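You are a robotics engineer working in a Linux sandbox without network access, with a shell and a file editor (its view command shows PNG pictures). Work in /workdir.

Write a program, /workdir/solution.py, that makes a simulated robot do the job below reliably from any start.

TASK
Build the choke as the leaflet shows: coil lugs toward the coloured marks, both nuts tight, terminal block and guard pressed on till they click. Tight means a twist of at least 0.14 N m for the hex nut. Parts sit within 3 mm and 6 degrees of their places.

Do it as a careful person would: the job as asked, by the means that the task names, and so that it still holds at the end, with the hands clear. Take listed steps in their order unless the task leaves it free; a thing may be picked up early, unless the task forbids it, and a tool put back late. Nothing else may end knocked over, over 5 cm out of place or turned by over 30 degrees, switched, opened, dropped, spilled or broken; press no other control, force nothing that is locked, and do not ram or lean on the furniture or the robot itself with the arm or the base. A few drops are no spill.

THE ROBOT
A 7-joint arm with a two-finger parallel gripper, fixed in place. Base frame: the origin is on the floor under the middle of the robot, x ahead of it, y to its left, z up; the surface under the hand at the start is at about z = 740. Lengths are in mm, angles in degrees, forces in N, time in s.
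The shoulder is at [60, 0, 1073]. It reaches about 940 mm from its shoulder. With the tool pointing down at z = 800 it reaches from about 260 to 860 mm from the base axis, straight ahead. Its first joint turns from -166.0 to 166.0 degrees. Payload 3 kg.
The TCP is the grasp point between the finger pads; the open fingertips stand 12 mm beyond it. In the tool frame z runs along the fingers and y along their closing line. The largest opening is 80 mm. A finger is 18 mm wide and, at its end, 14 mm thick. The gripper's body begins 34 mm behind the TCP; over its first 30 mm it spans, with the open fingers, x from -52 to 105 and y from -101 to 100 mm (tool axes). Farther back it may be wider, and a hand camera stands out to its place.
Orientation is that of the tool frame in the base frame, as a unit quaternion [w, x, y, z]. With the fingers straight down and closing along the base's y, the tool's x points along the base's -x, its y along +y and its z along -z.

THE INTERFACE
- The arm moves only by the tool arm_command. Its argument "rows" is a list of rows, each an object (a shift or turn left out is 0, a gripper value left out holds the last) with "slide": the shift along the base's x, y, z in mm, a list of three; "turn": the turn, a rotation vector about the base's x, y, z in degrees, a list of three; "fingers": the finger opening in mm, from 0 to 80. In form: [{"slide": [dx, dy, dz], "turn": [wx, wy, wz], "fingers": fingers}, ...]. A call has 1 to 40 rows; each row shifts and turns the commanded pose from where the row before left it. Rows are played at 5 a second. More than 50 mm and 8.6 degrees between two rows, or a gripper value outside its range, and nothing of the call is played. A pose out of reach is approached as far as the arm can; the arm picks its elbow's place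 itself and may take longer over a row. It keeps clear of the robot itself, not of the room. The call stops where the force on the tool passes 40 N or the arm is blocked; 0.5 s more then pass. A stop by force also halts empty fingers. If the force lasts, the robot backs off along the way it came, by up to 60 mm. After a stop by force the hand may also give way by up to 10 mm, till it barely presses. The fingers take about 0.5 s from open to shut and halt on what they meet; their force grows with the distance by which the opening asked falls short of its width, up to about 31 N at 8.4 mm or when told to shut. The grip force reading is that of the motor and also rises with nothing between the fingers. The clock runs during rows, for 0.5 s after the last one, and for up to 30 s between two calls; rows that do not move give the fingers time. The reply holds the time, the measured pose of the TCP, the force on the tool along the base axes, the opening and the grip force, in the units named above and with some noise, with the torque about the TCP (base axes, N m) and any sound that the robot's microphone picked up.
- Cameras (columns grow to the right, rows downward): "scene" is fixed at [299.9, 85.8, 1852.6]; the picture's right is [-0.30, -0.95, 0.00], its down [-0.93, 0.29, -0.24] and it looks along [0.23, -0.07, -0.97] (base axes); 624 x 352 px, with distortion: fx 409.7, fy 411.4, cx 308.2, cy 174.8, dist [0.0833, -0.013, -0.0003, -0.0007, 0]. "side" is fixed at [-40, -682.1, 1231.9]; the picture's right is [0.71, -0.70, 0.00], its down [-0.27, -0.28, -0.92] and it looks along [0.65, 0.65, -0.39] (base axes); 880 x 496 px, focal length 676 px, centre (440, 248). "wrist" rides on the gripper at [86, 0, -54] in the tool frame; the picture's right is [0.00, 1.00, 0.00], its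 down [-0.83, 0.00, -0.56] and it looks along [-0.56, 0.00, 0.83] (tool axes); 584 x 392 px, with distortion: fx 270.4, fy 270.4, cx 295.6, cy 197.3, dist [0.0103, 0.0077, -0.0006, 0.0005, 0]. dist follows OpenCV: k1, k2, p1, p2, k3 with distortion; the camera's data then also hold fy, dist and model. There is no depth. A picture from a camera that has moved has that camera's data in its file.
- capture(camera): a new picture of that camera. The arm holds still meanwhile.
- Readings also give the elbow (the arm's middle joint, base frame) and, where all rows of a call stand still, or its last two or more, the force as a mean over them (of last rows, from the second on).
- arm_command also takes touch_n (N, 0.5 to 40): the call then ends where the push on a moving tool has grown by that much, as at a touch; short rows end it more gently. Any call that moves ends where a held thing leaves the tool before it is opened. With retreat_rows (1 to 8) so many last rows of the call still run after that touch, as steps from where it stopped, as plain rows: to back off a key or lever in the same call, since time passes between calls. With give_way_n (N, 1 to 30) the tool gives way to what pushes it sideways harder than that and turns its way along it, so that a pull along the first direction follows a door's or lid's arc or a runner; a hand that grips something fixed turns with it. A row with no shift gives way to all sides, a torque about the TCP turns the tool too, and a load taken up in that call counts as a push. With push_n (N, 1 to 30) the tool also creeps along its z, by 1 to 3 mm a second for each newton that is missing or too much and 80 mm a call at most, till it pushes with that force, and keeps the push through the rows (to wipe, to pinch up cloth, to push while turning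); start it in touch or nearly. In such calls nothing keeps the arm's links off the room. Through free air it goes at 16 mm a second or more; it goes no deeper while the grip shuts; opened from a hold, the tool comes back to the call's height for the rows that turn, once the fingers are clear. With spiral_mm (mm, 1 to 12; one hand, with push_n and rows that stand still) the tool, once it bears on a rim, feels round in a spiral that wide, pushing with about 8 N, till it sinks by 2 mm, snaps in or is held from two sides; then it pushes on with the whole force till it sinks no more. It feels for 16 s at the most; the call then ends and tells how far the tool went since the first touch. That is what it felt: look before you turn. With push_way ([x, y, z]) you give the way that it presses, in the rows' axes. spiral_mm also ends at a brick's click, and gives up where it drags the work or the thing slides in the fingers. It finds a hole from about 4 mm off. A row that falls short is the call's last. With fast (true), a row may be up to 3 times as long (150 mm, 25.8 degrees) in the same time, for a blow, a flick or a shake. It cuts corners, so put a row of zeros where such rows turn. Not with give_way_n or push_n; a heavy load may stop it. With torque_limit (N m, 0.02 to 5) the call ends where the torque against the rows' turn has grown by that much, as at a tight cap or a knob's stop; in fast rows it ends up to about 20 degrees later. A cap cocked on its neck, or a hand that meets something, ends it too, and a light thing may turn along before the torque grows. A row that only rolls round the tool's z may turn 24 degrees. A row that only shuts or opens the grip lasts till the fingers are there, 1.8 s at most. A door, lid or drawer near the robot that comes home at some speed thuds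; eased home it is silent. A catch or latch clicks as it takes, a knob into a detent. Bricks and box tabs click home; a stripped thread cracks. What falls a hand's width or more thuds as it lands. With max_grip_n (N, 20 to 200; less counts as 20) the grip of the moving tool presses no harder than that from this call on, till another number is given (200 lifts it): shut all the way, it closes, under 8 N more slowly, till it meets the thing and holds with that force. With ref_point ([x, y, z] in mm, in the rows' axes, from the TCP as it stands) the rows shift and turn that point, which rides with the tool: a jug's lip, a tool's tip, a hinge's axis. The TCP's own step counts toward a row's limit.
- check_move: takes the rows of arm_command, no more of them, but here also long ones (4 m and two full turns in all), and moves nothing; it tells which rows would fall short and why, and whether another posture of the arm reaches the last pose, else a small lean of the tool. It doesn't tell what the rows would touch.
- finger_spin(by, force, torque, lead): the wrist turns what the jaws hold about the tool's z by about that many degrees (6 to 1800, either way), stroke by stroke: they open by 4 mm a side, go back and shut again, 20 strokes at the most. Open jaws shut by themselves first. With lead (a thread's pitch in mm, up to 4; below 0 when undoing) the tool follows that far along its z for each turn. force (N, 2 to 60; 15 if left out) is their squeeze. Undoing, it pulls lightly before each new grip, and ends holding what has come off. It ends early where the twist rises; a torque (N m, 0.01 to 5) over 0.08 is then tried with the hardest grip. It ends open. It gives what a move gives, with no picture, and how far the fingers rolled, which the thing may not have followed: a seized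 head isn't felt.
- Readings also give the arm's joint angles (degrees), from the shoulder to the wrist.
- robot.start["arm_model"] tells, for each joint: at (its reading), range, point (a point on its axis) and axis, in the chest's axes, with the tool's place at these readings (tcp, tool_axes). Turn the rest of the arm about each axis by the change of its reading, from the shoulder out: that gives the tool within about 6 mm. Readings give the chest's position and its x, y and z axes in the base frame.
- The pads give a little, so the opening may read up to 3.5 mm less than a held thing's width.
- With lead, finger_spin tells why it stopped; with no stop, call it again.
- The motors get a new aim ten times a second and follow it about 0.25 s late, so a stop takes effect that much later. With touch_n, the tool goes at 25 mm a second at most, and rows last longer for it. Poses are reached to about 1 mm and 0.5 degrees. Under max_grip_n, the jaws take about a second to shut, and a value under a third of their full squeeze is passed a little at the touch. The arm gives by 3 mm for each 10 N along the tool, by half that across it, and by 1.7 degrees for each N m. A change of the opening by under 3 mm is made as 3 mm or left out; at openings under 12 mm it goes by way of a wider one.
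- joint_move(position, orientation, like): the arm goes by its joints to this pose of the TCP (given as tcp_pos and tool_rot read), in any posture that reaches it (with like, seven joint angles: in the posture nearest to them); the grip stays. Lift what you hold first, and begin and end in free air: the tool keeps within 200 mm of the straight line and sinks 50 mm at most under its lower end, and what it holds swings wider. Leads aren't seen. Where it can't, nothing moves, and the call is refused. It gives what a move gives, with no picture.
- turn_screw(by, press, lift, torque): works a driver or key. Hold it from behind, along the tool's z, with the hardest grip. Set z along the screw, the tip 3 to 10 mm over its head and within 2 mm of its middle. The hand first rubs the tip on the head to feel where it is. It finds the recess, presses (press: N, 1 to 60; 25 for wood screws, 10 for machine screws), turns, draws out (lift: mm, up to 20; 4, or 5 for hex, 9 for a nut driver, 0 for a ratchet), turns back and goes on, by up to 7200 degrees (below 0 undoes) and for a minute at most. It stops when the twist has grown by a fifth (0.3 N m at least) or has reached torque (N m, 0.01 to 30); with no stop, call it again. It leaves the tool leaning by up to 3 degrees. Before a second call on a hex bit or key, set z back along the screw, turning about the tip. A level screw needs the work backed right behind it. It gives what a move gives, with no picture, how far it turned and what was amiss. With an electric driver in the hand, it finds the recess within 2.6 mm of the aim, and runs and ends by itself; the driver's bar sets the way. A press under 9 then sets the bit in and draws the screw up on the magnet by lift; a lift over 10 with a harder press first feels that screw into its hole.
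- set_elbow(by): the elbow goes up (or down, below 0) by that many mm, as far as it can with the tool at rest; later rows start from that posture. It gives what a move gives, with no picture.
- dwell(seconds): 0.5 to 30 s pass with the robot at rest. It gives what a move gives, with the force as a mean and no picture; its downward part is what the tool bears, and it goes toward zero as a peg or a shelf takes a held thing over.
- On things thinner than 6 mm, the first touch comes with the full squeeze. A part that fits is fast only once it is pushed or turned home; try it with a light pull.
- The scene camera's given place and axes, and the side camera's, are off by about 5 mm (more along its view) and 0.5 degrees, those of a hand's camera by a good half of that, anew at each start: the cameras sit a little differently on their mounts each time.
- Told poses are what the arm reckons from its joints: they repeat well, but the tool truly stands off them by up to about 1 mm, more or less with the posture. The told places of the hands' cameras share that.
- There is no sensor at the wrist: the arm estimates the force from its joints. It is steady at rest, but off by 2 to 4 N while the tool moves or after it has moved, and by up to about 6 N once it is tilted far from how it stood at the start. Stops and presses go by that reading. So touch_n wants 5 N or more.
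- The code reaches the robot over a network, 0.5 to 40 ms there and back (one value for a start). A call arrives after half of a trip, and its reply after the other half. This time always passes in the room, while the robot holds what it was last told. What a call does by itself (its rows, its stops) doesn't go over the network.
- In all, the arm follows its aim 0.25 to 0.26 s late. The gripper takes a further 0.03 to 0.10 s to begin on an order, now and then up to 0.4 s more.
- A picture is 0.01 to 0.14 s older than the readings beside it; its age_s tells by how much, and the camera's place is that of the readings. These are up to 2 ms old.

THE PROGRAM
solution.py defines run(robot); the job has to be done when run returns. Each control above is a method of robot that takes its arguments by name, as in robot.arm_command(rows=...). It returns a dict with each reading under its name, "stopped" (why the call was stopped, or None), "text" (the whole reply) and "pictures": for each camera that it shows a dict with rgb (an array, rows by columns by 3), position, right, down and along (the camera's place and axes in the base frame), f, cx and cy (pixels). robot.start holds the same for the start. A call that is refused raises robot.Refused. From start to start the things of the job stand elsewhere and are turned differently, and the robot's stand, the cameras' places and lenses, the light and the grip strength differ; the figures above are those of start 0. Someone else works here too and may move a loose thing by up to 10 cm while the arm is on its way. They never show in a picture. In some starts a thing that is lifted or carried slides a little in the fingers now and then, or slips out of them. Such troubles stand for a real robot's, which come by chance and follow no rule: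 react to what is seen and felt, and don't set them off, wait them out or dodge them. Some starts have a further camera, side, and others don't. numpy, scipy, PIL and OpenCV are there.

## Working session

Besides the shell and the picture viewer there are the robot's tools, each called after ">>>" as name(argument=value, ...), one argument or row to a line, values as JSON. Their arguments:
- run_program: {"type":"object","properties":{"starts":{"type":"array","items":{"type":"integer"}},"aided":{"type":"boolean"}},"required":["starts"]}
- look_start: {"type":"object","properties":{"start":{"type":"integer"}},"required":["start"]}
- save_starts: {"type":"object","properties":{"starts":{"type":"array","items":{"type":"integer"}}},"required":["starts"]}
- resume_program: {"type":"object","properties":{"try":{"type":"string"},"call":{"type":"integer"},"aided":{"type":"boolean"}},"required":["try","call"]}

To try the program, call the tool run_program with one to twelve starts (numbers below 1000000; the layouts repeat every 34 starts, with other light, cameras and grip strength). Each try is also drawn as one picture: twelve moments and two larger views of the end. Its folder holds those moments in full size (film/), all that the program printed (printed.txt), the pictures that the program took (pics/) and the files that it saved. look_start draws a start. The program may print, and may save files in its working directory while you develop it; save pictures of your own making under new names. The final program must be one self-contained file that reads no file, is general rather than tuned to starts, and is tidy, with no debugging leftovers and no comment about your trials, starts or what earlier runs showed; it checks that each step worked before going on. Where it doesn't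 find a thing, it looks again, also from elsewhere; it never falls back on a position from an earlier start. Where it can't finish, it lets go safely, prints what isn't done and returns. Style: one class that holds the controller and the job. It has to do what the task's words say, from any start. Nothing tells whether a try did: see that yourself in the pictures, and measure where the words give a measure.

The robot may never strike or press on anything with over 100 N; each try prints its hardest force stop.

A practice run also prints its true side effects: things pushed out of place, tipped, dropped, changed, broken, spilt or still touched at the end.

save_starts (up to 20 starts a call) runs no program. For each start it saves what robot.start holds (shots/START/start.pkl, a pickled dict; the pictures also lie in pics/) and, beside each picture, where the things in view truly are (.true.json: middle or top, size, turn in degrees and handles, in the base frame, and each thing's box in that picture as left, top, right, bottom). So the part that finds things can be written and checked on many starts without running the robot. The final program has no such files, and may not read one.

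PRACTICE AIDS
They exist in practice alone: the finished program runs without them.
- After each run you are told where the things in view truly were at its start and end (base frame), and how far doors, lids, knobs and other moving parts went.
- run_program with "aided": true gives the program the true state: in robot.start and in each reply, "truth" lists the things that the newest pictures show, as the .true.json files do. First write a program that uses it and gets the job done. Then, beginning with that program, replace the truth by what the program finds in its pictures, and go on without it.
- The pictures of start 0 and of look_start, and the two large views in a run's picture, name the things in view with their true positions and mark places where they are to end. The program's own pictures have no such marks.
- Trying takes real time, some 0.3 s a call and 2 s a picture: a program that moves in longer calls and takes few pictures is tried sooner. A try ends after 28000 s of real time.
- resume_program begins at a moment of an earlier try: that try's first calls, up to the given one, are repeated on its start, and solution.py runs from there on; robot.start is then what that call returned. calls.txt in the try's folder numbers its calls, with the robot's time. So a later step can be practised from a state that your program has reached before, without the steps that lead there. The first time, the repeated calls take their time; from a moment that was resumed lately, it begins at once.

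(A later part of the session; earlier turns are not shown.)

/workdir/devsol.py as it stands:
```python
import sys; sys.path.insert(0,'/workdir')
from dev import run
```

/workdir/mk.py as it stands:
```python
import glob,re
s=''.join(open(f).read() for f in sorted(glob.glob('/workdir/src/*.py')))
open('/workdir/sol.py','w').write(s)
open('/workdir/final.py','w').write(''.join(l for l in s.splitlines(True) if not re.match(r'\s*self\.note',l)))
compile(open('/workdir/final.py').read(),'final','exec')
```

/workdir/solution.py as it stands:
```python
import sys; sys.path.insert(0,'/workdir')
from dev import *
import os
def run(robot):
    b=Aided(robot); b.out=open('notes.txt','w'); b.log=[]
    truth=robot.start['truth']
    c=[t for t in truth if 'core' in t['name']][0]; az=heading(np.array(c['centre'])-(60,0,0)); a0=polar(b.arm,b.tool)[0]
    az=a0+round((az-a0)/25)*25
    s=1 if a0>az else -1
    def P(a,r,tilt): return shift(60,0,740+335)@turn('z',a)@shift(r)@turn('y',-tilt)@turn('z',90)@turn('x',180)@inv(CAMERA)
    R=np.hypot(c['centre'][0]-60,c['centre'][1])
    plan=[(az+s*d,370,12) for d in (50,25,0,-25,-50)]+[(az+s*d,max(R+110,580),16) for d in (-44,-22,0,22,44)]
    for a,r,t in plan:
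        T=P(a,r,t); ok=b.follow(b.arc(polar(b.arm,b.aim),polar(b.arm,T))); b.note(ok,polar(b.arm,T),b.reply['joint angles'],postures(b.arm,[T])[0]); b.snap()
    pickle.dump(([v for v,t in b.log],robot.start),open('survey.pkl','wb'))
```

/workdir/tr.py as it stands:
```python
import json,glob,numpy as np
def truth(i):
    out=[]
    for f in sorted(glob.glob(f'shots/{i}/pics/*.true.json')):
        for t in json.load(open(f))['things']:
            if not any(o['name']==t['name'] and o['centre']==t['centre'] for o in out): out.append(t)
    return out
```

```bash
cd /workdir && cp devsol.py solution.py && python -c "
import tr
for t in tr.truth(0): print({k:v for k,v in t.items() if k in('name','centre','size','yaw','tilt')})
print([ (i,sum(t['name'].endswith('board') for t in tr.truth(i)),len(tr.truth(i))) for i in range(34)])"
```

```text
{'name': 'choke core', 'centre': [562.0, -36.0, 808.0], 'size': [250.0, 90.0, 137.0], 'yaw': -95.0, 'tilt': 0}
{'name': 'insulating collar', 'centre': [515.0, 238.0, 752.0], 'size': [50.0, 52.0, 8.0], 'yaw': -23.0, 'tilt': 0}
{'name': 'insulating collar', 'centre': [710.0, -7.0, 744.0], 'size': [50.0, 52.0, 8.0], 'yaw': -35.0, 'tilt': 0}
{'name': 'choke coil', 'centre': [573.0, 368.0, 771.0], 'size': [48.0, 59.0, 46.0], 'yaw': 147.0, 'tilt': 0}
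{'name': 'insulating collar', 'centre': [531.0, 163.0, 752.0], 'size': [50.0, 52.0, 8.0], 'yaw': 11.0, 'tilt': 0}
{'name': 'insulating collar', 'centre': [409.0, 324.0, 748.0], 'size': [50.0, 52.0, 8.0], 'yaw': 14.0, 'tilt': 10}
{'name': 'choke coil', 'centre': [749.0, 392.0, 767.0], 'size': [48.0, 59.0, 46.0], 'yaw': -153.0, 'tilt': 12}
{'name': 'insulating collar', 'centre': [425.0, 4.0, 744.0], 'size': [50.0, 52.0, 8.0], 'yaw': -130.0, 'tilt': 0}
{'name': 'insulating collar', 'centre': [699.0, 249.0, 752.0], 'size': [50.0, 52.0, 8.0], 'yaw': 122.0, 'tilt': 0}
{'name': 'choke coil', 'centre': [670.0, -123.0, 763.0], 'size': [48.0, 59.0, 46.0], 'yaw': 159.0, 'tilt': 0}
{'name': 'iron yoke', 'centre': [813.0, -345.0, 751.0], 'size': [146.0, 24.0, 22.0], 'yaw': 120.0, 'tilt': 0}
{'name': 'clamp bar', 'centre': [663.0, -335.0, 755.0], 'size': [236.0, 24.0, 15.0], 'yaw': -91.0, 'tilt': 0}
{'name': 'hex nut', 'centre': [604.0, -331.0, 754.0], 'size': [13.0, 15.0, 12.0], 'yaw': -14.0, 'tilt': 0}
{'name': 'hex nut', 'centre': [596.0, -392.0, 754.0], 'size': [13.0, 15.0, 12.0], 'yaw': 98.0, 'tilt': 0}
{'name': 'terminal block', 'centre': [491.0, -350.0, 760.0], 'size': [90.0, 32.0, 25.0], 'yaw': 3.0, 'tilt': 0}
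{'name': 'terminal guard', 'centre': [472.0, -260.0, 755.0], 'size': [90.0, 33.0, 15.0], 'yaw': -91.0, 'tilt': 0}
[(0, 0, 16), (1, 0, 16), (2, 0, 16), (3, 0, 16), (4, 0, 16), (5, 0, 16), (6, 0, 16), (7, 0, 16), (8, 0, 16), (9, 0, 16), (10, 0, 16), (11, 0, 16), (12, 0, 16), (13, 0, 16), (14, 0, 16), (15, 0, 16), (16, 0, 16), (17, 0, 16), (18, 0, 16), (19, 0, 16), (20, 1, 16), (21, 0, 16), (22, 0, 16), (23, 0, 16), (24, 0, 16), (25, 0, 16), (26, 0, 16), (27, 0, 16), (28, 0, 16), (29, 0, 16), (30, 0, 16), (31, 0, 16), (32, 0, 16), (33, 0, 16)]
```

>>> run_program(
  starts=[0,14,32],
)

```text
start 0: the program ran to its end; ended at 838 s after 572 calls; force stops 0; side effects: none; picture: runs/016_start0/film.png
truly, at the start (base frame, mm): choke core middle [562.0, -36.0, 808.0], turned -95.0 degrees; insulating collar middle [515.0, 238.0, 752.0], turned -23.0 degrees; insulating collar middle [710.0, -7.0, 744.0], turned -35.0 degrees; choke coil middle [573.0, 368.0, 771.0], turned 147.0 degrees; insulating collar middle [531.0, 163.0, 752.0], turned 11.0 degrees; insulating collar middle [409.0, 324.0, 748.0], turned 14.0 degrees; choke coil middle [749.0, 392.0, 767.0], turned -153.0 degrees; insulating collar middle [425.0, 4.0, 744.0], turned -130.0 degrees; insulating collar middle [699.0, 249.0, 752.0], turned 122.0 degrees; choke coil middle [670.0, -123.0, 763.0], turned 159.0 degrees; iron yoke middle [813.0, -345.0, 751.0], turned 120.0 degrees; clamp bar middle [663.0, -335.0, 755.0], turned -91.0 degrees; hex nut middle [604.0, -331.0, 754.0], turned -14.0 degrees; hex nut middle [596.0, -392.0, 754.0], turned 98.0 degrees; terminal block middle [491.0, -350.0, 760.0], turned 3.0 degrees; terminal guard middle [472.0, -260.0, 755.0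], turned -91.0 degrees
truly, at the end (base frame, mm): choke core middle [562.0, -36.0, 808.0], turned -95.0 degrees; insulating collar middle [556.0, -97.0, 772.0], turned -95.0 degrees; insulating collar middle [562.0, -36.0, 772.0], turned 85.0 degrees; choke coil middle [564.0, 26.0, 799.0], turned -95.0 degrees; insulating collar middle [557.0, -98.0, 826.0], turned 84.0 degrees; insulating collar middle [563.0, -36.0, 826.0], turned -95.0 degrees; choke coil middle [558.0, -36.0, 799.0], turned -95.0 degrees; insulating collar middle [568.0, 25.0, 772.0], turned 84.0 degrees; insulating collar middle [568.0, 26.0, 826.0], turned -95.0 degrees; choke coil middle [552.0, -98.0, 799.0], turned -95.0 degrees; iron yoke middle [563.0, -36.0, 842.0], turned -95.0 degrees; clamp bar middle [563.0, -36.0, 860.0], turned 85.0 degrees; hex nut middle [572.0, 68.0, 867.0], turned 102.0 degrees; hex nut middle [553.0, -141.0, 867.0], turned 14.0 degrees; terminal block middle [563.0, -36.0, 873.0], turned -95.0 degrees; terminal guard middle [563.0, -36.0, 882.0], turned 85.0 degrees
The choke is built.

start 14: the program ran to its end; ended at 448 s after 301 calls; force stops 0; side effects: none; picture: runs/016_start14/film.png
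truly, at the start (base frame, mm): choke core middle [421.0, -118.0, 808.0], turned 168.0 degrees; insulating collar middle [361.0, 243.0, 752.0], turned -141.0 degrees; insulating collar middle [489.0, 183.0, 752.0], turned -70.0 degrees; choke coil middle [635.0, 140.0, 767.0], turned 80.0 degrees; insulating collar middle [291.0, 80.0, 749.0], turned 117.0 degrees; insulating collar middle [604.0, -31.0, 744.0], turned -83.0 degrees; choke coil middle [626.0, 226.0, 769.0], turned -122.0 degrees; insulating collar middle [453.0, 269.0, 752.0], turned 36.0 degrees; insulating collar middle [528.0, 425.0, 744.0], turned 128.0 degrees; choke coil middle [527.0, 59.0, 769.0], turned -111.0 degrees; iron yoke middle [639.0, -222.0, 757.0], turned -101.0 degrees; clamp bar middle [685.0, -377.0, 753.0], turned 164.0 degrees; hex nut middle [483.0, -378.0, 754.0], turned -148.0 degrees; hex nut middle [401.0, -461.0, 754.0], turned 35.0 degrees; terminal block middle [390.0, -557.0, 752.0], turned 168.0 degrees; terminal guard middle [570.0, -252.0, 755.0], turned 79.0 degrees
truly, at the end (base frame, mm): choke core middle [421.0, -118.0, 808.0], turned 168.0 degrees; insulating collar middle [360.0, -106.0, 772.0], turned 168.0 degrees; insulating collar middle [421.0, -119.0, 772.0], turned 167.0 degrees; choke coil middle [483.0, -127.0, 799.0], turned 168.0 degrees; insulating collar middle [291.0, 80.0, 749.0], turned 117.0 degrees; insulating collar middle [482.0, -131.0, 772.0], turned -12.0 degrees; choke coil middle [422.0, -114.0, 799.0], turned 167.0 degrees; insulating collar middle [482.0, -132.0, 826.0], turned 168.0 degrees; insulating collar middle [526.0, 430.0, 744.0], turned 124.0 degrees; choke coil middle [361.0, -102.0, 799.0], turned 168.0 degrees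; iron yoke middle [639.0, -222.0, 757.0], turned -101.0 degrees; clamp bar middle [685.0, -377.0, 753.0], turned 164.0 degrees; hex nut middle [483.0, -378.0, 754.0], turned -148.0 degrees; hex nut middle [401.0, -461.0, 754.0], turned 35.0 degrees; terminal block middle [390.0, -557.0, 752.0], turned 168.0 degrees; terminal guard middle [570.0, -252.0, 755.0], turned 79.0 degrees
yellow coil: the coil slipped out of the fingers
upper collar at the green mark: the collar slipped out of the fingers
upper collar at the green mark: there is no clear way for the arm
upper collar at the green mark: there is no clear way for the arm
upper collar at the green mark: there is no clear way for the arm
upper collar at the green mark: there is no clear way for the arm
upper collar at the green mark: there is no clear way for the arm
upper collar at the green mark: there is no clear way for the arm
upper collar at the green mark: there is no clear way for the arm
Not done: upper collar at the green mark, upper collar at the red mark, iron yoke, clamp bar, nut at the yellow end, nut at the red end, terminal block, terminal guard

start 32: the program ran to its end; ended at 962 s after 661 calls; force stops 1, the hardest at 40 N; side effects: none; picture: runs/016_start32/film.png
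truly, at the start (base frame, mm): choke core middle [490.0, 70.0, 808.0], turned -90.0 degrees; insulating collar middle [380.0, 579.0, 744.0], turned -169.0 degrees; insulating collar middle [304.0, 455.0, 751.0], turned -92.0 degrees; choke coil middle [388.0, 366.0, 771.0], turned 75.0 degrees; insulating collar middle [349.0, 183.0, 744.0], turned -102.0 degrees; insulating collar middle [631.0, 348.0, 748.0], turned -5.0 degrees; choke coil middle [300.0, 286.0, 769.0], turned 22.0 degrees; insulating collar middle [471.0, 244.0, 752.0], turned 148.0 degrees; insulating collar middle [585.0, 511.0, 750.0], turned 54.0 degrees; choke coil middle [595.0, 66.0, 763.0], turned 72.0 degrees; iron yoke middle [660.0, -228.0, 757.0], turned 3.0 degrees; clamp bar middle [617.0, -293.0, 755.0], turned 9.0 degrees; hex nut middle [410.0, -5.0, 746.0], turned 2.0 degrees; hex nut middle [478.0, -372.0, 754.0], turned -69.0 degrees; terminal block middle [380.0, 71.0, 752.0], turned -74.0 degrees; terminal guard middle [411.0, -398.0, 753.0], turned -41.0 degrees
truly, at the end (base frame, mm): choke core middle [490.0, 70.0, 808.0], turned -90.0 degrees; insulating collar middle [489.0, 71.0, 826.0], turned 90.0 degrees; insulating collar middle [490.0, 8.0, 772.0], turned 90.0 degrees; choke coil middle [485.0, 132.0, 799.0], turned -90.0 degrees; insulating collar middle [490.0, 9.0, 826.0], turned -90.0 degrees; insulating collar middle [490.0, 70.0, 772.0], turned 89.0 degrees; choke coil middle [486.0, 71.0, 799.0], turned -91.0 degrees; insulating collar middle [490.0, 132.0, 772.0], turned 89.0 degrees; insulating collar middle [489.0, 133.0, 826.0], turned -90.0 degrees; choke coil middle [485.0, 8.0, 799.0], turned -90.0 degrees; iron yoke middle [490.0, 71.0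, 842.0], turned -90.0 degrees; clamp bar middle [490.0, 71.0, 860.0], turned -90.0 degrees; hex nut middle [489.0, -35.0, 866.0], turned 4.0 degrees; hex nut middle [490.0, 175.0, 867.0], turned 52.0 degrees; terminal block middle [380.0, 71.0, 752.0], turned -74.0 degrees; terminal guard middle [411.0, -398.0, 753.0], turned -41.0 degrees
clamp bar: the bar caught on its way down
terminal block: the block lies so that the hand cannot take it
terminal block: the block lies so that the hand cannot take it
terminal block: the block lies so that the hand cannot take it
terminal block: the block lies so that the hand cannot take it
terminal block: the block lies so that the hand cannot take it
terminal block: the block lies so that the hand cannot take it
terminal block: the block lies so that the hand cannot take it
terminal block: the block lies so that the hand cannot take it
Not done: terminal block, terminal guard
```

```bash
cd /workdir; cut -c1-170 runs/016_start0/notes.txt | head -150
```

```text
2 c2 v0 cpu1 found core None [563.91 -35.64 740.07  -0.    -0.   -95.15] 0.71 0.44
25 c22 v10 cpu2 found long board None [ 539.51 -331.88  739.97    0.     -0.     -1.22] 0.71 1.59
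25 c22 v10 cpu2 found short board None [589.47 296.23 739.98   0.     0.    11.1 ] 0.65 1.35
25 c22 v10 cpu2 found leaflet None [811.78  75.31 740.     0.     0.   -92.21] 0.66 0.69
25 c22 v10 cpu4 found spanner None [ 409.11 -328.89  747.96   -0.     -0.     88.29] 0.46 0.35
44 c32 v15 cpu4 calibrated [ 1.2  -1.83  1.69 -0.14 -0.12  0.18] [562.61 -35.57 740.36   0.07   0.03 -95.26] 0.73
44 c32 v15 cpu5 found coil red [ 669.62 -126.45  763.13   -0.49   -0.37  158.77] 0.82 1.31
44 c32 v15 cpu5 found coil yellow [571.49 364.69 770.83  -1.79  -1.72 147.65] 0.76 1.16
44 c32 v15 cpu5 found coil green [ 750.8   387.59  768.33   -3.36   -2.21 -154.26] 0.53 0.58
44 c32 v15 cpu6 found collar None [425.63   4.59 744.3    1.02  -0.64  50.35] 0.78 1.14
44 c32 v15 cpu6 found collar None [409.35 324.68 749.9    0.78  -9.78  14.49] 0.73 0.85
44 c32 v15 cpu6 found collar None [710.28  -5.6  744.28   0.1   -0.38 145.  ] 0.80 1.24
44 c32 v15 cpu6 found collar None [530.68 163.36 752.57   0.38  -0.52  11.12] 0.72 1.00
44 c32 v15 cpu6 found collar None [698.77 250.07 752.2   -0.68  -1.65 122.16] 0.67 0.91
44 c32 v15 cpu6 found collar None [514.86 238.69 753.    -1.26   0.64 156.41] 0.68 0.96
44 c32 v15 cpu7 found bar None [ 664.08 -334.05  752.98   -0.88   -1.31   88.7 ] 0.79 1.15
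44 c32 v15 cpu9 found yoke None [ 813.97 -343.64  752.62   -1.25   -1.49  120.37] 0.75 0.90
44 c32 v15 cpu9 found block None [ 491.66 -349.02  755.11    0.36    0.11    3.46] 0.66 0.83
44 c32 v15 cpu9 found guard None [ 472.15 -259.67  756.95   -1.9     1.29   88.11] 0.73 1.08
44 c32 v15 cpu10 found nut None [ 596.93 -391.33  753.58    0.36   -0.41   10.95] 0.72 0.96
44 c32 v15 cpu10 found nut None [ 605.28 -330.61  753.94   -1.69    0.35   17.72] 0.74 1.03
44 c32 v15 cpu10 STEP lower collar at the yellow mark
54 c34 v16 cpu10 inspect collar None [-0.72  0.21  0.37 -0.62  0.81 -0.11] ((1.00 0.40) (1.00 0.40))
54 c34 v16 cpu10 direct (52 10 66 3.22)
57 c36 v17 cpu10 before grasp [ 0.3  -0.47 -0.71 -0.36 -0.28 -0.16] 0.76
62 c40 v17 cpu10 grip 51.10 [-0.1   0.13 -0.11  0.21  0.08  0.03]
69 c43 v18 cpu11 in hand [-0.12  0.26  0.35  0.2   0.25  0.18] 0.85
71 c45 v19 cpu11 in hand [-0.01  0.01 -0.   -0.06 -0.02 -0.  ] 0.81
71 c45 v19 cpu11 guide [ 0.42  0.34 -0.16  0.13 -0.05 -0.11] 0.79
74 c48 v20 cpu11 in hand [0.01 0.   0.02 0.01 0.02 0.01] 0.78
75 c49 v20 cpu11 settle [ 0.3   0.1   0.19 -0.17  0.14 -0.27]
76 c50 v20 cpu11 settle [ 0.4  -0.4  -0.11  0.22 -0.16  0.2 ]
78 c51 v20 cpu11 settle [-0.1  -0.4  -0.01  0.22 -0.16  0.2 ]
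79 c52 v20 cpu11 settle [ 0.1   0.7  -0.11 -0.26  0.06 -0.27]
80 c53 v20 cpu11 settle [-0.3  -0.7  -0.41  0.07  0.02  0.05]
82 c54 v20 cpu11 settle [-0.    0.5   0.09  0.07  0.02  0.05]
83 c55 v20 cpu11 settle [-0.3  -0.6  -0.41  0.07  0.02  0.05]
84 c56 v20 cpu11 settle [0.2  0.5  0.29 0.07 0.02 0.05]
87 c57 v20 cpu11 insert lower collar at the yellow mark [ 0.2  -0.4  26.91 -0.07 -0.02 -0.05] lift 27.47 (-0.70 -0.50 1.20)
91 c61 v21 cpu11 seated [-0.17 -0.67 -1.56  0.05 -2.21 -0.04] 0.89 0.89
91 c61 v21 cpu11 STEP lower collar at the green mark
96 c63 v22 cpu11 inspect collar None [0.15 0.83 0.34 0.07 0.19 0.06] ((1.00 0.42) (1.00 0.42))
96 c63 v22 cpu11 direct (52 10 66 3.72)
102 c65 v23 cpu11 before grasp [-0.27 -0.08 -0.35 -0.09 -0.18 -0.08] 0.76
106 c69 v23 cpu11 grip 51.10 [-0.61  1.04 -0.35 -0.41 -0.04 -0.18]
118 c73 v24 cpu12 in hand [ 0.33  0.27  0.31 -0.14 -0.03  0.02] 0.83
119 c75 v25 cpu12 in hand [-0.05  0.01  0.04  0.01  0.09  0.01] 0.81
119 c75 v25 cpu12 guide [ 0.38  0.11 -0.7   0.09 -0.13 -0.04] 0.72
122 c78 v26 cpu12 in hand [ 0.04 -0.01  0.    0.23 -0.24  0.04] 0.79
123 c79 v26 cpu12 settle [-0.17 -0.61 -0.07  0.16  0.15 -0.06]
125 c80 v26 cpu12 settle [-0.17 -0.21  0.03 -0.34  0.    0.01]
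128 c81 v26 cpu12 insert lower collar at the green mark [ 0.27  0.31 27.77  0.18  0.   -0.01] lift 27.47 (1.10 0.10 1.50)
132 c85 v27 cpu12 seated [ 0.06 -0.24 -0.43 -0.17  0.23  0.4 ] 0.93 0.93
132 c85 v27 cpu12 STEP lower collar at the red mark
137 c87 v28 cpu13 inspect collar None [ 0.16  0.66 -1.04 -0.52 -0.79  0.37] ((1.00 0.45) (1.00 0.45))
137 c87 v28 cpu13 direct (52 0 66 2.18)
143 c89 v29 cpu13 before grasp [ 0.06 -0.16  0.03  0.08 -0.27 -0.  ] 0.76
148 c93 v29 cpu13 grip 51.10 [-0.67  0.61 -0.32 -0.01  0.3   0.15]
154 c96 v30 cpu14 in hand [-0.41  0.28  0.55  0.09  0.01  0.02] 0.62
155 c98 v31 cpu14 in hand [ 0.01 -0.01  0.   -0.01  0.03 -0.11] 0.64
155 c98 v31 cpu14 guide [-0.13 -0.12 -0.46  0.01  0.02 -0.  ] 0.65
158 c101 v32 cpu14 in hand [ 0.17  0.01 -0.04  0.09 -0.11  0.07] 0.49
159 c102 v32 cpu14 settle [ 1.04 -0.45 -0.19 -0.14  0.02  0.18]
161 c103 v32 cpu14 settle [ 0.04 -0.15 -0.19 -0.14  0.02  0.18]
164 c104 v32 cpu14 insert lower collar at the red mark [-0.14 -0.25 27.69  0.14 -0.02 -0.18] lift 27.47 (0.70 -2.30 0.20)
168 c108 v33 cpu14 seated [-0.14  0.29 -0.63 -0.6  -3.23 -0.09] 0.84 0.84
168 c108 v33 cpu14 STEP yellow coil
172 c110 v34 cpu15 inspect coil yellow [-0.41 -0.49 -0.27 -0.94  0.07  0.04] ((1.00 0.38) (1.00 0.25) (-1.00 0.22) (0.06 0.15) (0.01 0.16) (-0.02 0.18))
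172 c110 v34 cpu15 direct (59 0 73 0.00)
177 c112 v35 cpu15 before grasp [ 0.72  0.52  1.02  1.07 -1.27 -0.02] 0.60
182 c116 v35 cpu15 grip 58.30 [-0.79  0.88  0.24 -0.05 -0.19  0.12]
194 c120 v36 cpu15 in hand [ 0.73  0.84 -0.11  1.49 -0.08 -0.59] 0.74
195 c122 v37 cpu15 in hand [ 0.14  0.11 -0.05  0.24 -0.08  0.21] 0.74
195 c122 v37 cpu15 guide [ 0.57  0.08 -0.57  0.12 -0.1   0.  ] 0.82
198 c125 v38 cpu15 in hand [-1.12 -0.06  0.46 -0.22  0.59 -0.13] 0.76
199 c126 v38 cpu15 settle [ 0.7  -0.48 -0.9  -0.13  0.02 -0.46]
200 c127 v38 cpu15 settle [ 0.2  -0.58  0.7  -0.2  -0.05  0.03]
202 c128 v38 cpu15 settle [ 0.3  -0.48 -0.3  -0.2  -0.05  0.03]
203 c129 v38 cpu15 settle [-0.3   0.32 -0.4   0.27 -0.23  0.02]
204 c130 v38 cpu15 settle [0.2  0.02 0.4  0.04 0.02 0.02]
209 c131 v38 cpu15 insert yellow coil [ 0.1  -0.02  0.7  -0.37 -0.   -0.02] lift 0.00 (-1.10 -1.10 3.70)
213 c135 v39 cpu15 seated [-0.05 -0.04 -0.26 -0.15 -1.52 -0.06] 0.90 0.90
213 c135 v39 cpu15 STEP green coil
218 c137 v40 cpu16 inspect coil green [ 0.9   0.34  0.49  0.04 -1.27  0.37] ((1.00 0.29) (1.00 0.22) (-1.00 0.16) (0.12 0.14) (0.11 0.19) (-0.15 0.13))
218 c137 v40 cpu16 direct (59 10 73 1.00)
225 c139 v41 cpu16 before grasp [-0.16 -0.47 -0.21 -0.88 -0.16  0.68] 0.49
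231 c143 v41 cpu16 grip 58.70 [ 0.63  1.23 -0.27 -0.16 -0.18 -0.22]
244 c147 v42 cpu17 in hand [-1.59  0.1  -0.72 -0.15 -7.42  0.78] 0.83
246 c149 v43 cpu17 in hand [ 0.06 -0.03 -0.06 -0.03 -0.04 -0.01] 0.80
246 c149 v43 cpu17 guide [ 0.48  0.32 -0.82  0.08 -0.1  -0.01] 0.76
248 c152 v44 cpu17 in hand [-0.57  0.06  0.43  0.08  0.52  0.06] 0.80
250 c153 v44 cpu17 settle [-0.19 -0.86  0.77  0.06  0.22  0.1 ]
251 c154 v44 cpu17 settle [-0.19 -0.46  0.17  0.03 -0.29  0.18]
252 c155 v44 cpu17 settle [-0.39 -0.46 -0.33  0.15  0.19 -0.32]
254 c156 v44 cpu17 settle [ 0.01 -0.06  0.07 -0.27  0.22  0.18]
258 c157 v44 cpu17 insert green coil [ 0.29 -0.04  0.83  0.19 -0.16 -0.01] lift 0.00 (-0.20 2.60 4.20)
262 c161 v45 cpu17 seated [ 0.38  0.15  0.75 -0.57 -1.31 -0.27] 0.82 0.82
262 c161 v45 cpu17 STEP red coil
267 c163 v46 cpu18 inspect coil red [-0.62  0.87 -0.3   0.1   0.48  0.18] ((1.00 0.41) (1.00 0.41) (-1.00 0.22) (-0.12 0.11))
267 c163 v46 cpu18 direct (59 0 73 0.48)
269 c165 v47 cpu18 before grasp [ 0.61  0.05  0.64  0.2  -0.56 -0.15] 0.89
274 c169 v47 cpu18 grip 58.70 [-0.44 -0.    0.03 -0.28 -0.31 -0.12]
281 c172 v48 cpu18 in hand [-0.32 -0.28 -0.3   0.1   0.16  0.23] 0.63
283 c174 v49 cpu18 in hand [ 0.53  0.03  0.34  0.06  2.96 -0.26] 0.54
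283 c174 v49 cpu19 guide [-0.   -0.09 -0.67 -0.01 -0.03  0.03] 0.72
285 c177 v50 cpu19 in hand [ 1.07 -0.    0.4  -0.39 -3.7   0.4 ] 0.72
287 c178 v50 cpu19 settle [-0.19 -0.22  0.4  -0.15  0.2   0.07]
292 c179 v50 cpu19 stop stopped in row 20: the force on the tool changed by as much as was asked; the commanded pose now lies on the row's line, as far along as the tool 
292 c179 v50 cpu19 insert red coil [ 0.09 -0.48  1.1   0.15 -0.2  -0.23] lift 0.00 (1.50 -0.70 -1.30)
295 c183 v51 cpu19 seated [ 0.55  0.21  0.57 -0.29  2.08  0.11] 0.81 0.81
295 c183 v51 cpu19 STEP upper collar at the yellow mark
299 c185 v52 cpu19 inspect collar None [-0.25  0.01  0.55  1.44 -0.04  0.05] ((1.00 0.43) (0.99 0.21))
299 c185 v52 cpu19 direct (52 0 66 0.00)
304 c187 v53 cpu20 before grasp [-0.09 -0.25 -0.41 -0.19  0.02 -0.02] 0.84
308 c191 v53 cpu20 grip 51.10 [ 0.07  0.23 -0.15  0.15  0.1   0.31]
319 c194 v54 cpu20 in hand [-0.04  0.26  0.27  0.34  0.01 -0.16] 0.81
320 c196 v55 cpu20 in hand [ 0.06  0.01 -0.04 -0.11 -0.07 -0.02] 0.85
320 c196 v55 cpu20 guide [ 0.41 -0.15 -0.03  0.05 -0.08 -0.03] 0.80
323 c199 v56 cpu20 in hand [-0.09 -0.02  0.04  0.08  0.07  0.02] 0.65
324 c200 v56 cpu20 settle [ 0.78 -0.21  0.79 -0.04 -0.08 -0.01]
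326 c201 v56 cpu20 settle [-0.12 -0.11 -0.31 -0.04 -0.08 -0.01]
327 c202 v56 cpu20 stop stopped in row 5: the force on the tool changed by as much as was asked; the commanded pose now lies on the row's line, as far along as the tool g
327 c202 v56 cpu20 insert upper collar at the yellow mark [0.32 0.21 0.31 0.04 0.08 0.01] lift 0.00 (-1.20 0.00 0.70)
331 c206 v57 cpu20 seated [-0.01  0.27 -0.87  0.14 -2.17  0.04] 0.93 0.93
331 c206 v57 cpu20 STEP upper collar at the green mark
336 c208 v58 cpu20 inspect collar None [-0.39 -0.15 -1.   -0.08  0.2  -0.26] ((0.99 0.33) (0.99 0.33))
336 c208 v58 cpu20 direct (52 10 66 1.33)
339 c210 v59 cpu20 before grasp [ 0.1   0.06  0.18 -0.45  0.04 -0.13] 0.68
344 c214 v59 cpu20 grip 51.10 [ 0.62  0.17  0.03 -0.07 -0.02  0.01]
351 c217 v60 cpu21 in hand [ 0.06  0.28 -0.25  0.44 -0.13 -0.1 ] 0.84
352 c219 v61 cpu21 in hand [ 0.01  0.01 -0.03  0.06 -0.01  0.05] 0.83
352 c219 v61 cpu21 guide [ 0.47  0.31 -0.19  0.08 -0.13 -0.07] 0.77
355 c222 v62 cpu21 in hand [-0.04 -0.01  0.03 -0.   -0.03  0.01] 0.78
356 c223 v62 cpu21 settle [-0.19  0.12  0.41  0.23  0.26 -0.25]
358 c224 v62 cpu21 stop stopped in row 4: the force on the tool changed by as much as was asked; the commanded pose now lies on the row's line, as far along as the tool g
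358 c224 v62 cpu21 insert upper collar at the green mark [ 0.19  0.18  0.29 -0.15 -0.19  0.26] lift 0.00 (0.80 1.80 1.90)
361 c228 v63 cpu21 seated [-0.03  0.33 -0.36 -0.46 -1.02 -0.07] 0.77 0.77
361 c228 v63 cpu21 STEP upper collar at the red mark
365 c230 v64 cpu21 inspect collar None [-0.06 -0.43 -0.53 -0.65  0.19 -0.16] ((1.00 0.40) (1.00 0.13))
365 c230 v64 cpu21 direct None
365 c230 v64 cpu21 move collar (50 0 64 [0. 0. 1.] [ 29.69 496.69 760.82 -99.69   0.    -0.  ])
369 c232 v65 cpu21 before grasp [-0.07 -0.21  0.24  0.39  0.02  0.13] 0.78
374 c236 v65 cpu21 grip 49.30 [ 0.38  0.61  0.06  0.04  0.18 -0.38]
388 c244 v66 cpu22 inspect collar None [-0.11  0.1   0.7   0.09  0.    0.25] ((1.00 0.42) (0.99 0.22))
388 c244 v66 cpu22 direct (52 0 66 0.00)
390 c246 v67 cpu22 before grasp [ 0.22  0.14 -0.5   0.04 -0.31  0.04] 0.80
395 c250 v67 cpu22 grip 51.10 [-0.36  0.05 -0.06 -0.19  0.01 -0.11]
401 c253 v68 cpu22 in hand [-0.47  0.26  0.35  0.18  0.23  0.08] 0.60
402 c255 v69 cpu22 in hand [-0.04  0.    0.03 -0.01  0.04  0.09] 0.63
402 c255 v69 cpu22 guide [ 0.22 -0.17 -0.4   0.01 -0.02  0.05] 0.67
```

View /workdir/runs/016_start0/film.png

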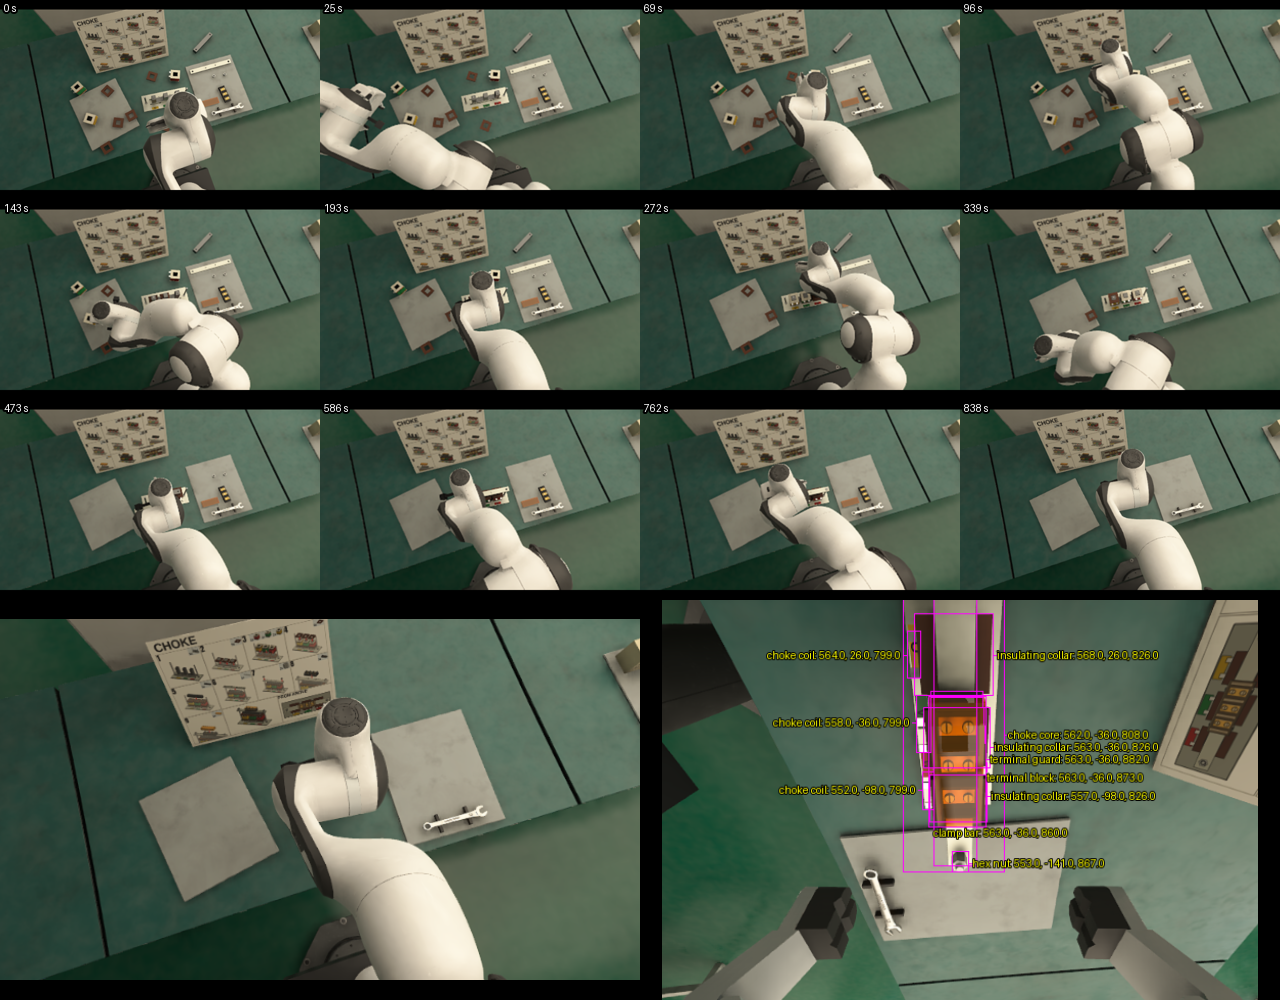

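```bash
cd /workdir && sed -n '151,$p' runs/016_start0/notes.txt | grep -v -E 'settle|in hand' | cut -c1-130 | sed -E 's/ v[0-9]+ cpu[0-9]+//; s/  +/ /g' | awk '/ t /{printf "%s/%s/%s ", $4,$5,$6; next}{print}'
```

```text
408 c260 insert upper collar at the red mark [ 0.29 0.13 0.39 -0.01 -0.11 -0.31] lift 0.00 (-2.80 -1.00 5.90)
412 c264 seated [ 0.24 -0.65 0.16 -0.49 -1.36 -0.47] 0.71 0.71
412 c264 STEP iron yoke
417 c266 inspect yoke None [-0.85 0.51 -1.29 1.37 -0.29 0.05] ((1.00 0.42) (1.00 0.42) (0.99 0.24) (0.04 0.28))
417 c266 direct (24 18 38 1.80)
423 c268 before grasp [ 0.17 0.14 0.29 -0.07 -0.18 0.08] 0.73
428 c272 grip 24.10 [-1.7 0.07 0.9 0.21 -0.04 -0. ]
439 c277 guide [ 0.31 0.46 -0.93 0.03 0.04 0.04] 0.60
448 c284 stop stopped in row 5: the force on the tool changed by as much as was asked; the commanded pose now lies on th
448 c284 insert iron yoke [-0.07 0.07 1.33 0.21 0.22 -0.04] lift 0.00 (0.70 0.30 -5.60)
451 c288 seated [ 0.01 -0.04 1.2 -0.43 -0.07 -0.22] 0.86 0.86
451 c288 STEP clamp bar
455 c290 inspect bar None [-0.61 0.05 -1.05 1.01 0.26 -0.1 ] ((1.00 0.47) (1.00 0.47) (0.99 0.19) (0.10 0.18) (-0.82 
455 c290 direct (24 0 38 0.00)
460 c292 before grasp [-0.05 0.17 0.26 0.12 -0.13 0.06] 0.77
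464 c296 grip 23.80 [ 0.17 -0.57 -0.23 -0.01 -0.06 0.12]
475 c301 guide [ 0.25 -0.05 -0.63 0.03 0.05 -0.25] 0.75
487 c310 stop stopped in row 10: the force on the tool changed by as much as was asked; the commanded pose now lies on t
487 c310 insert clamp bar [ 0.67 0.3 4.42 0.15 -0.46 -0.04] lift 0.00 (-1.90 -1.20 0.30)
495 c311 stop stopped in row 3: it sank and bears again, or is held from two sides; the commanded pose is now the measur
495 c311 spiral [ 0.57 1.2 1.02 -2.1 0.13 0.28] 0.0, 1.0]] stopped in row 3: it sank and bears again, or is held f
498 c315 seated [-0.01 0.34 1.51 0.33 0.43 0.44] 0.87 0.87
498 c315 STEP nut at the yellow end
503 c317 inspect nut None [-1.32 0.55 1.91 1.27 -0.74 -0.09] ((1.00 0.36) (0.97 0.23) (-0.01 0.11) (-0.09 0.13))
503 c317 direct (13 0 27 3.30)
506 c319 before grasp [ 0.76 -0.94 -1.91 0.74 0.35 -0.82] 0.73
511 c323 grip 12.60 [ 0.08 0.06 -0.05 0.25 -0.23 0.21]
520 c328 guide [ 0.25 -0.53 -0.4 0.01 -0.05 -0.24] 0.82
533 c339 stop stopped in row 5: the force on the tool changed by as much as was asked; the commanded pose now lies on th
533 c339 insert nut at the yellow end [ 0.29 -0.44 9.21 0.24 0.24 -0.33] lift 8.30 (-0.30 -0.50 1.50)
535 c342 nut [ 0.29 0.25 8.47 -0.21 -0.18 -0.17] 0.65
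538 c345 grip 12.60 -179.70
542 c348 nut [ 0.31 -0.34 7.04 -0.04 -0.68 70.25] 0.85
546 c351 grip 12.20 -133.60
550 c354 nut [ 0.19 -0.36 5.89 -0.85 -0.07 178.35] 0.79
554 c357 grip 12.60 -123.70
558 c360 nut [ 0.18 -0.41 5.14 0.42 -0.44 -61.47] 0.85
563 c363 grip 12.20 -179.10
568 c366 nut [ 0.15 -0.48 4.39 0.15 -0.61 -1.16] 0.84
573 c369 grip 12.60 -123.20
578 c372 nut [ -0.07 -0.48 3.32 -0.39 -0.52 118.81] 0.80
582 c375 grip 12.60 -123.40
587 c378 nut [ 0.01 -0.34 2.54 0.57 0.02 -121.62] 0.82
592 c381 grip 12.60 -122.60
597 c384 nut [-0.03 -0.29 1.89 0.21 -0.61 -1.74] 0.74
601 c387 grip 12.60 -123.00
605 c390 nut [ 0.09 -0.31 0.8 0.2 -0.3 118.45] 0.72
606 c391 STEP nut at the red end
610 c393 inspect nut None [-1.44 0.08 2.02 -0.75 0.23 -1.13] ((1.00 0.36) (1.00 0.26) (-0.01 0.14))
610 c393 direct (13 0 27 3.33)
614 c395 before grasp [ 0.29 -0.33 -0.62 0.43 0.23 -0.75] 0.82
618 c399 grip 12.20 [ 0.17 0.22 0.33 0.2 0.35 -0.11]
625 c404 guide [ 0.22 -0.08 0.01 0.08 -0.03 -0.04] 0.83
630 c409 stop stopped in row 5: the force on the tool changed by as much as was asked; the commanded pose now lies on t
630 c409 insert nut at the red end [ 0.21 0.26 8.44 0.19 -0.02 -0.25] lift 8.30 (-1.30 -1.60 1.40)
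632 c412 nut [-0.08 -0.35 8.33 0.44 -0.44 -1.05] 0.88
636 c415 grip 12.20 -152.80
642 c418 nut [-0.3 -0.06 7.5 -0.49 -0.7 96.26] 0.81
646 c421 grip 12.60 -129.80
651 c424 nut [ -0.33 -0.12 6.8 0.63 -0.13 -146.91] 0.84
656 c427 grip 12.60 -127.40
661 c430 nut [ -0.57 -0.04 5.86 0.08 -0.43 -27.02] 0.83
665 c433 grip 12.60 -127.20
670 c436 nut [-0.6 0.11 5.3 -0.55 -0.12 91.91] 0.83
675 c439 grip 12.20 -183.30
680 c442 nut [ -0.66 0.23 4.4 -0.59 -0.08 152.67] 0.79
684 c445 grip 12.20 -126.90
688 c448 nut [ -0.68 0.18 3.47 0.31 -0.5 -87.87] 0.78
692 c451 grip 12.60 -126.90
696 c454 nut [-0.65 0.14 2.86 -0.29 -0.47 31.92] 0.72
701 c457 grip 12.20 -182.60
706 c460 nut [-0.57 0.13 1.38 -0.26 0.08 91.73] 0.66
706 c462 nut [-0.54 0.2 1.36 0.45 -0.4 33.73] 0.67
711 c465 grip 12.60 -127.90
20/12.60/-0.04 40/12.60/0.03 60/12.60/0.01 80/12.60/-0.06 100/12.60/0.03 120/12.60/0.06 140/13.00/0.32 160/14.00/0.02 718 c475 nut [ 0.19 -0.2 0.83 0.41 -0.38 19.14] 0.68
724 c480 nut [ 0.19 -0.65 1.14 0.64 -0.31 -2.24] 0.72
728 c483 grip 12.20 -178.90
20/12.20/0.02 40/12.20/-0.06 60/12.20/0.17 80/12.20/0.10 100/12.60/0.21 120/12.60/0.11 140/13.30/0.18 736 c492 nut [ 0.58 -0.4 0.71 0.06 -0.04 -132.38] 0.58
742 c497 nut [ 0.3 -0.5 0.97 0.1 -0.02 19.19] 0.58
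746 c500 grip 12.20 -171.50
5/13.00/0.35 10/13.00/0.32 15/13.70/0.31 749 c505 nut [ 0.16 -0.04 0.61 -0.07 -0.23 19.34] 0.65
755 c510 nut [ 0.25 0.1 0.45 -0.03 -0.08 48.11] 0.62
758 c513 grip 12.20 -171.80
5/12.60/0.18 10/13.00/0.32 15/13.70/0.32 761 c518 nut [ 0.13 -0.03 0.58 -0.24 -0.29 46.96] 0.66
762 c519 STEP terminal block
770 c521 inspect block None [-0.29 -0.53 0.22 -0.49 -0.23 -0.13] ((1.00 0.43))
770 c521 direct (32 0 46 0.22)
773 c523 before grasp [-0.14 0.15 0.19 0.02 0.07 -0.04] 0.80
777 c527 grip 31.70 [-0.04 -0.28 -0.82 0.11 -0.16 0.5 ]
786 c532 guide [-0.93 0.62 1.04 0.04 -0.08 0.2 ] 0.75
792 c538 stop stopped in row 4: the force on the tool changed by as much as was asked; the commanded pose now lies on t
792 c538 insert terminal block [ 0.18 -0.29 1.32 -0.17 0.04 0.07] lift 0.00 (-1.00 -1.00 1.10)
794 c539 stop stopped in row 9: the force on the tool changed by as much as was asked; the commanded pose now lies on t
794 c539 heard snap
794 c539 press 28 [ 0.08 -0.19 0.12 -0.17 0.04 0.07] (-0.60 -0.70 0.00) snap
798 c544 seated [-0.04 -0.12 0.08 0.04 0.17 0.05] 0.70 0.70
798 c544 STEP terminal guard
802 c546 inspect guard None [ 0.15 1.28 1.73 8.45 -2.75 1.41] ((0.99 0.30) (0.97 0.17) (1.00 0.20) (0.09 0.17))
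802 c546 direct (33 0 47 0.00)
807 c548 before grasp [-0.46 -1.65 -2.46 -6.26 0.7 -0.77] 0.65
811 c552 grip 32.40 [-0.28 -0.57 -0.29 -0.05 0.16 -0.09]
822 c557 guide [ 0.22 -0.04 0.22 0.13 -0.01 0.02] 0.56
830 c564 stop stopped in row 5: the force on the tool changed by as much as was asked; the commanded pose now lies on t
830 c564 insert terminal guard [ 0.36 -0.23 1.36 -0.16 0.3 -0.06] lift 0.00 (0.80 -0.20 2.20)
832 c565 stop stopped in row 9: the force on the tool changed by as much as was asked; the commanded pose now lies on t
832 c565 heard snap
832 c565 press 28 [ 0.16 0.17 0.36 -0.17 0.3 0.18] (0.20 -1.70 4.20) snap
836 c570 seated [-0.25 0. 0.28 -0.63 0.18 -0.09] 0.77 0.77
838 c572 END
```

```bash
cd /workdir && grep -B6 -A12 -E 'slipped' runs/016_start14/notes.txt | grep -v settle| cut -c1-190 | sed -E 's/  +/ /g'; echo; grep -E -B12 -A8 'caught' runs/016_start32/notes.txt | cut -c1-420 | sed -E 's/  +/ /g'; tail -12 runs/016_start32/notes.txt | cut -c1-200
```

```text
159 c105 v34 cpu16 move coil (48 0 62 [0. 0. 1.] [ 19.89 504.32 787.98 -29.89 0. -0. ])
163 c107 v35 cpu17 before grasp [ -0.53 2.06 -1.46 -0.27 -1.33 179.98] 0.75
163 c107 v35 cpu17 move coil (48 0 57 [0. 0. 1.] [ 19.89 504.32 787.98 -29.89 0. -0. ])
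165 c109 v36 cpu17 before grasp [ 0.03 0.13 0.17 0.14 -0.07 0. ] 0.75
170 c113 v36 cpu17 grip 47.50 [ 0.61 0.01 0.85 0.05 0.15 -0.07]
172 c114 v36 cpu17 stop stopped in row 5: the held thing left the tool; the commanded pose is now the measured one [635. 140.4 835.8] (-0.60 1.90 0.20) (13.00 31.40 0.40 109.30 2.00 49.60 2
172 c114 v36 cpu17 SETBACK the coil slipped out of the fingers
176 c117 v36 cpu17 STEP yellow coil
178 c119 v37 cpu18 inspect coil red [-0.61 -0.69 1.38 -0.53 0.54 -0.02] ((0.98 0.46) (0.98 0.45) (-0.98 0.28) (0.11 0.10) (-0.11 0.12))
181 c121 v38 cpu18 inspect coil green [ 1.76 -1.68 2.26 -0.88 -0.7 0.21] ((0.99 0.41) (0.99 0.31) (1.00 0.15) (-0.03 0.24) (-1.00 0.12) (-0.99 0.21) (0.07 0.23) (0.05 0.11) (0.08 0.18) (-
207 c143 v49 cpu24 found coil yellow [631.45 139.55 767.41 6.11 8.11 80.09] 0.61 0.82
215 c145 v50 cpu25 inspect coil yellow [-0.11 0.65 0.07 0.89 0.44 -0.03] ((0.98 0.33) (0.99 0.31) (-0.99 0.22) (0.06 0.10) (-0.11 0.12) (0.03 0.12))
215 c145 v50 cpu25 direct None
215 c145 v50 cpu25 move coil (48 0 57 [0. 0. 1.] [ 19.89 504.32 787.98 -29.89 0. -0. ])
219 c147 v51 cpu25 before grasp [ 0.31 -1.14 -0.37 -0.27 -0.37 -0.02] 0.62
224 c151 v51 cpu25 grip 48.00 [ 1.16 0.4 0.05 -0.2 -0.23 -0.11]
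232 c155 v51 cpu25 stop stopped in row 6: the force on the tool changed by as much as was asked; the commanded pose now lies on the row's line, as far along as the tool got [535.9 172.1 787.
237 c159 v52 cpu26 inspect coil yellow [ 0.33 -0.69 -0.7 -1.42 -0.95 0.17] ((1.00 0.38) (1.00 0.29) (0.18 0.17) (-1.00 0.21) (-0.06 0.16) (-0.06 0.17) (0.01 0.16))
237 c159 v52 cpu26 direct (59 0 73 0.00)
--
383 c256 v76 cpu32 inspect collar None [-0.24 -0.66 0.95 0.71 0.13 0.13] ((1.00 0.30) (1.00 0.30))
383 c256 v76 cpu32 direct (52 0 66 0.00)
387 c258 v77 cpu32 before grasp [ 0.05 0.13 0.32 0.03 0.17 -0.02] 0.66
392 c262 v77 cpu32 grip 51.10 [ 0.27 -0.58 0.36 -0.11 -0.13 -0.02]
396 c264 v77 cpu32 stop stopped in row 7: the held thing left the tool; the commanded pose is now the measured one [533.9 405.6 909.2] (-1.70 -1.10 -1.10) (18.70 26.20 23.40 110.20 -14.50 46
396 c264 v77 cpu32 heard thud
396 c264 v77 cpu32 SETBACK the collar slipped out of the fingers
397 c265 v77 cpu32 STEP upper collar at the green mark
402 c267 v78 cpu32 inspect collar None [ 0.8 -2.26 2.45 -10.16 0.38 -2.24] ((0.99 0.31) (0.99 0.29))
402 c267 v78 cpu32 direct (52 10 66 2.11)
402 c267 v78 cpu33 SETBACK there is no clear way for the arm
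406 c270 v78 cpu33 STEP upper collar at the green mark
409 c272 v79 cpu33 inspect collar None [-0.05 -0.13 -0.22 -2.47 -0.49 0.11] ((0.99 0.29) (0.99 0.29))
409 c272 v79 cpu33 direct (52 10 66 3.04)
409 c272 v79 cpu34 SETBACK there is no clear way for the arm
413 c275 v79 cpu34 STEP upper collar at the green mark
415 c277 v80 cpu34 inspect collar None [-0.02 0.01 -0.01 -0.36 0.54 -0.06] ((0.99 0.30) (0.99 0.29))
415 c277 v80 cpu34 direct (52 10 66 3.19)
415 c277 v80 cpu34 SETBACK there is no clear way for the arm

578 c369 v101 cpu37 in hand [ 1.48 0.38 -2.38 0.06 0.7 0.12] 0.69
581 c371 v102 cpu37 in hand [-1.46 -0.01 -0.12 -0.25 -0.1 -0. ] 0.69
581 c371 v102 cpu37 guide [-0.06 -0.99 -0.4 0.26 -0.04 -0.51] 0.66
584 c374 v103 cpu37 in hand [ 1.36 0.02 -2.69 0.48 0.16 -0.04] 0.74
586 c375 v103 cpu37 settle [-1.11 -0.17 0.4 0.4 0.29 -0.15]
587 c376 v103 cpu37 settle [ 0.29 -0.07 0.3 -0.09 -0.03 -0.23]
589 c377 v103 cpu37 settle [ 0.19 -0.17 -0.1 -0.01 -0.11 0.34]
590 c378 v103 cpu37 settle [ 0.09 -0.17 0.6 -0.09 -0.03 -0.14]
591 c379 v103 cpu37 stop stopped in row 4: the force on the tool changed by as much as was asked; the commanded pose now lies on the row's line, as far along as the tool got [488.1 71.6 894.2] (0.60 -0.10 -4.60) (0.10 -0.50 9.50 149.90 -0.80 30.70 100.70)
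591 c379 v103 cpu37 insert clamp bar [ 0.21 0.27 24.5 0.33 -0.05 0.31] lift 0.00 (0.60 -0.10 -4.60)
596 c380 v103 cpu37 stop stopped in row 3: it sank and bears again, or is held from two sides; the commanded pose is now the measured one [487.5 71.2 880. ] (0.10 -0.30 -4.10) (0.40 1.80 9.40 149.70 -8.40 29.40 108.40)
596 c380 v103 cpu37 spiral [-0.39 -0.13 10.3 -3.15 -0.12 -0.58] 0]] stops so far: 1, the hardest at 40 N stopped in row 3: it sank and bears again, or is held from two sides; the commanded pose is now the measured one
596 c380 v103 cpu37 SETBACK the bar caught on its way down
597 c381 v103 cpu37 STEP clamp bar
600 c383 v104 cpu37 in hand [ 0.3 0.03 0.19 0.57 -4.22 0.01] 0.66
602 c385 v105 cpu37 in hand [-1.87 0.04 0.37 0.34 -0.24 0.01] 0.67
602 c385 v105 cpu37 guide [ 0.11 0.58 -0.25 0.03 0.02 0.01] 0.81
604 c388 v106 cpu37 in hand [ 0.07 0.03 -0.03 0.31 0.04 -0.02] 0.72
606 c389 v106 cpu37 settle [-0.74 -0.13 0.47 -0.32 0.29 -0.01]
607 c390 v106 cpu37 settle [-0.34 0.37 -0.33 0.09 0.04 0.06]
608 c391 v106 cpu37 settle [ 0.36 -0.43 -0.03 0.09 0.04 0.06]
944 c647 v151 cpu46 SETBACK the block lies so that the hand cannot take it
949 c650 v151 cpu46 STEP terminal block
951 c652 v152 cpu46 inspect block None [ 0.27  0.01  0.39 -0.06  0.04 -0.01] ((1.00 0.29) (1.00 0.29))
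951 c652 v152 cpu46 direct None
951 c652 v152 cpu46 move block None
951 c652 v152 cpu46 SETBACK the block lies so that the hand cannot take it
955 c655 v152 cpu46 STEP terminal block
957 c657 v153 cpu47 inspect block None [ 0.08  0.15  0.06  0.03 -0.22  0.08] ((1.00 0.27) (1.00 0.27))
957 c657 v153 cpu47 direct None
957 c657 v153 cpu47 move block None
957 c657 v153 cpu47 SETBACK the block lies so that the hand cannot take it
962 c661 v153 cpu47 END
```

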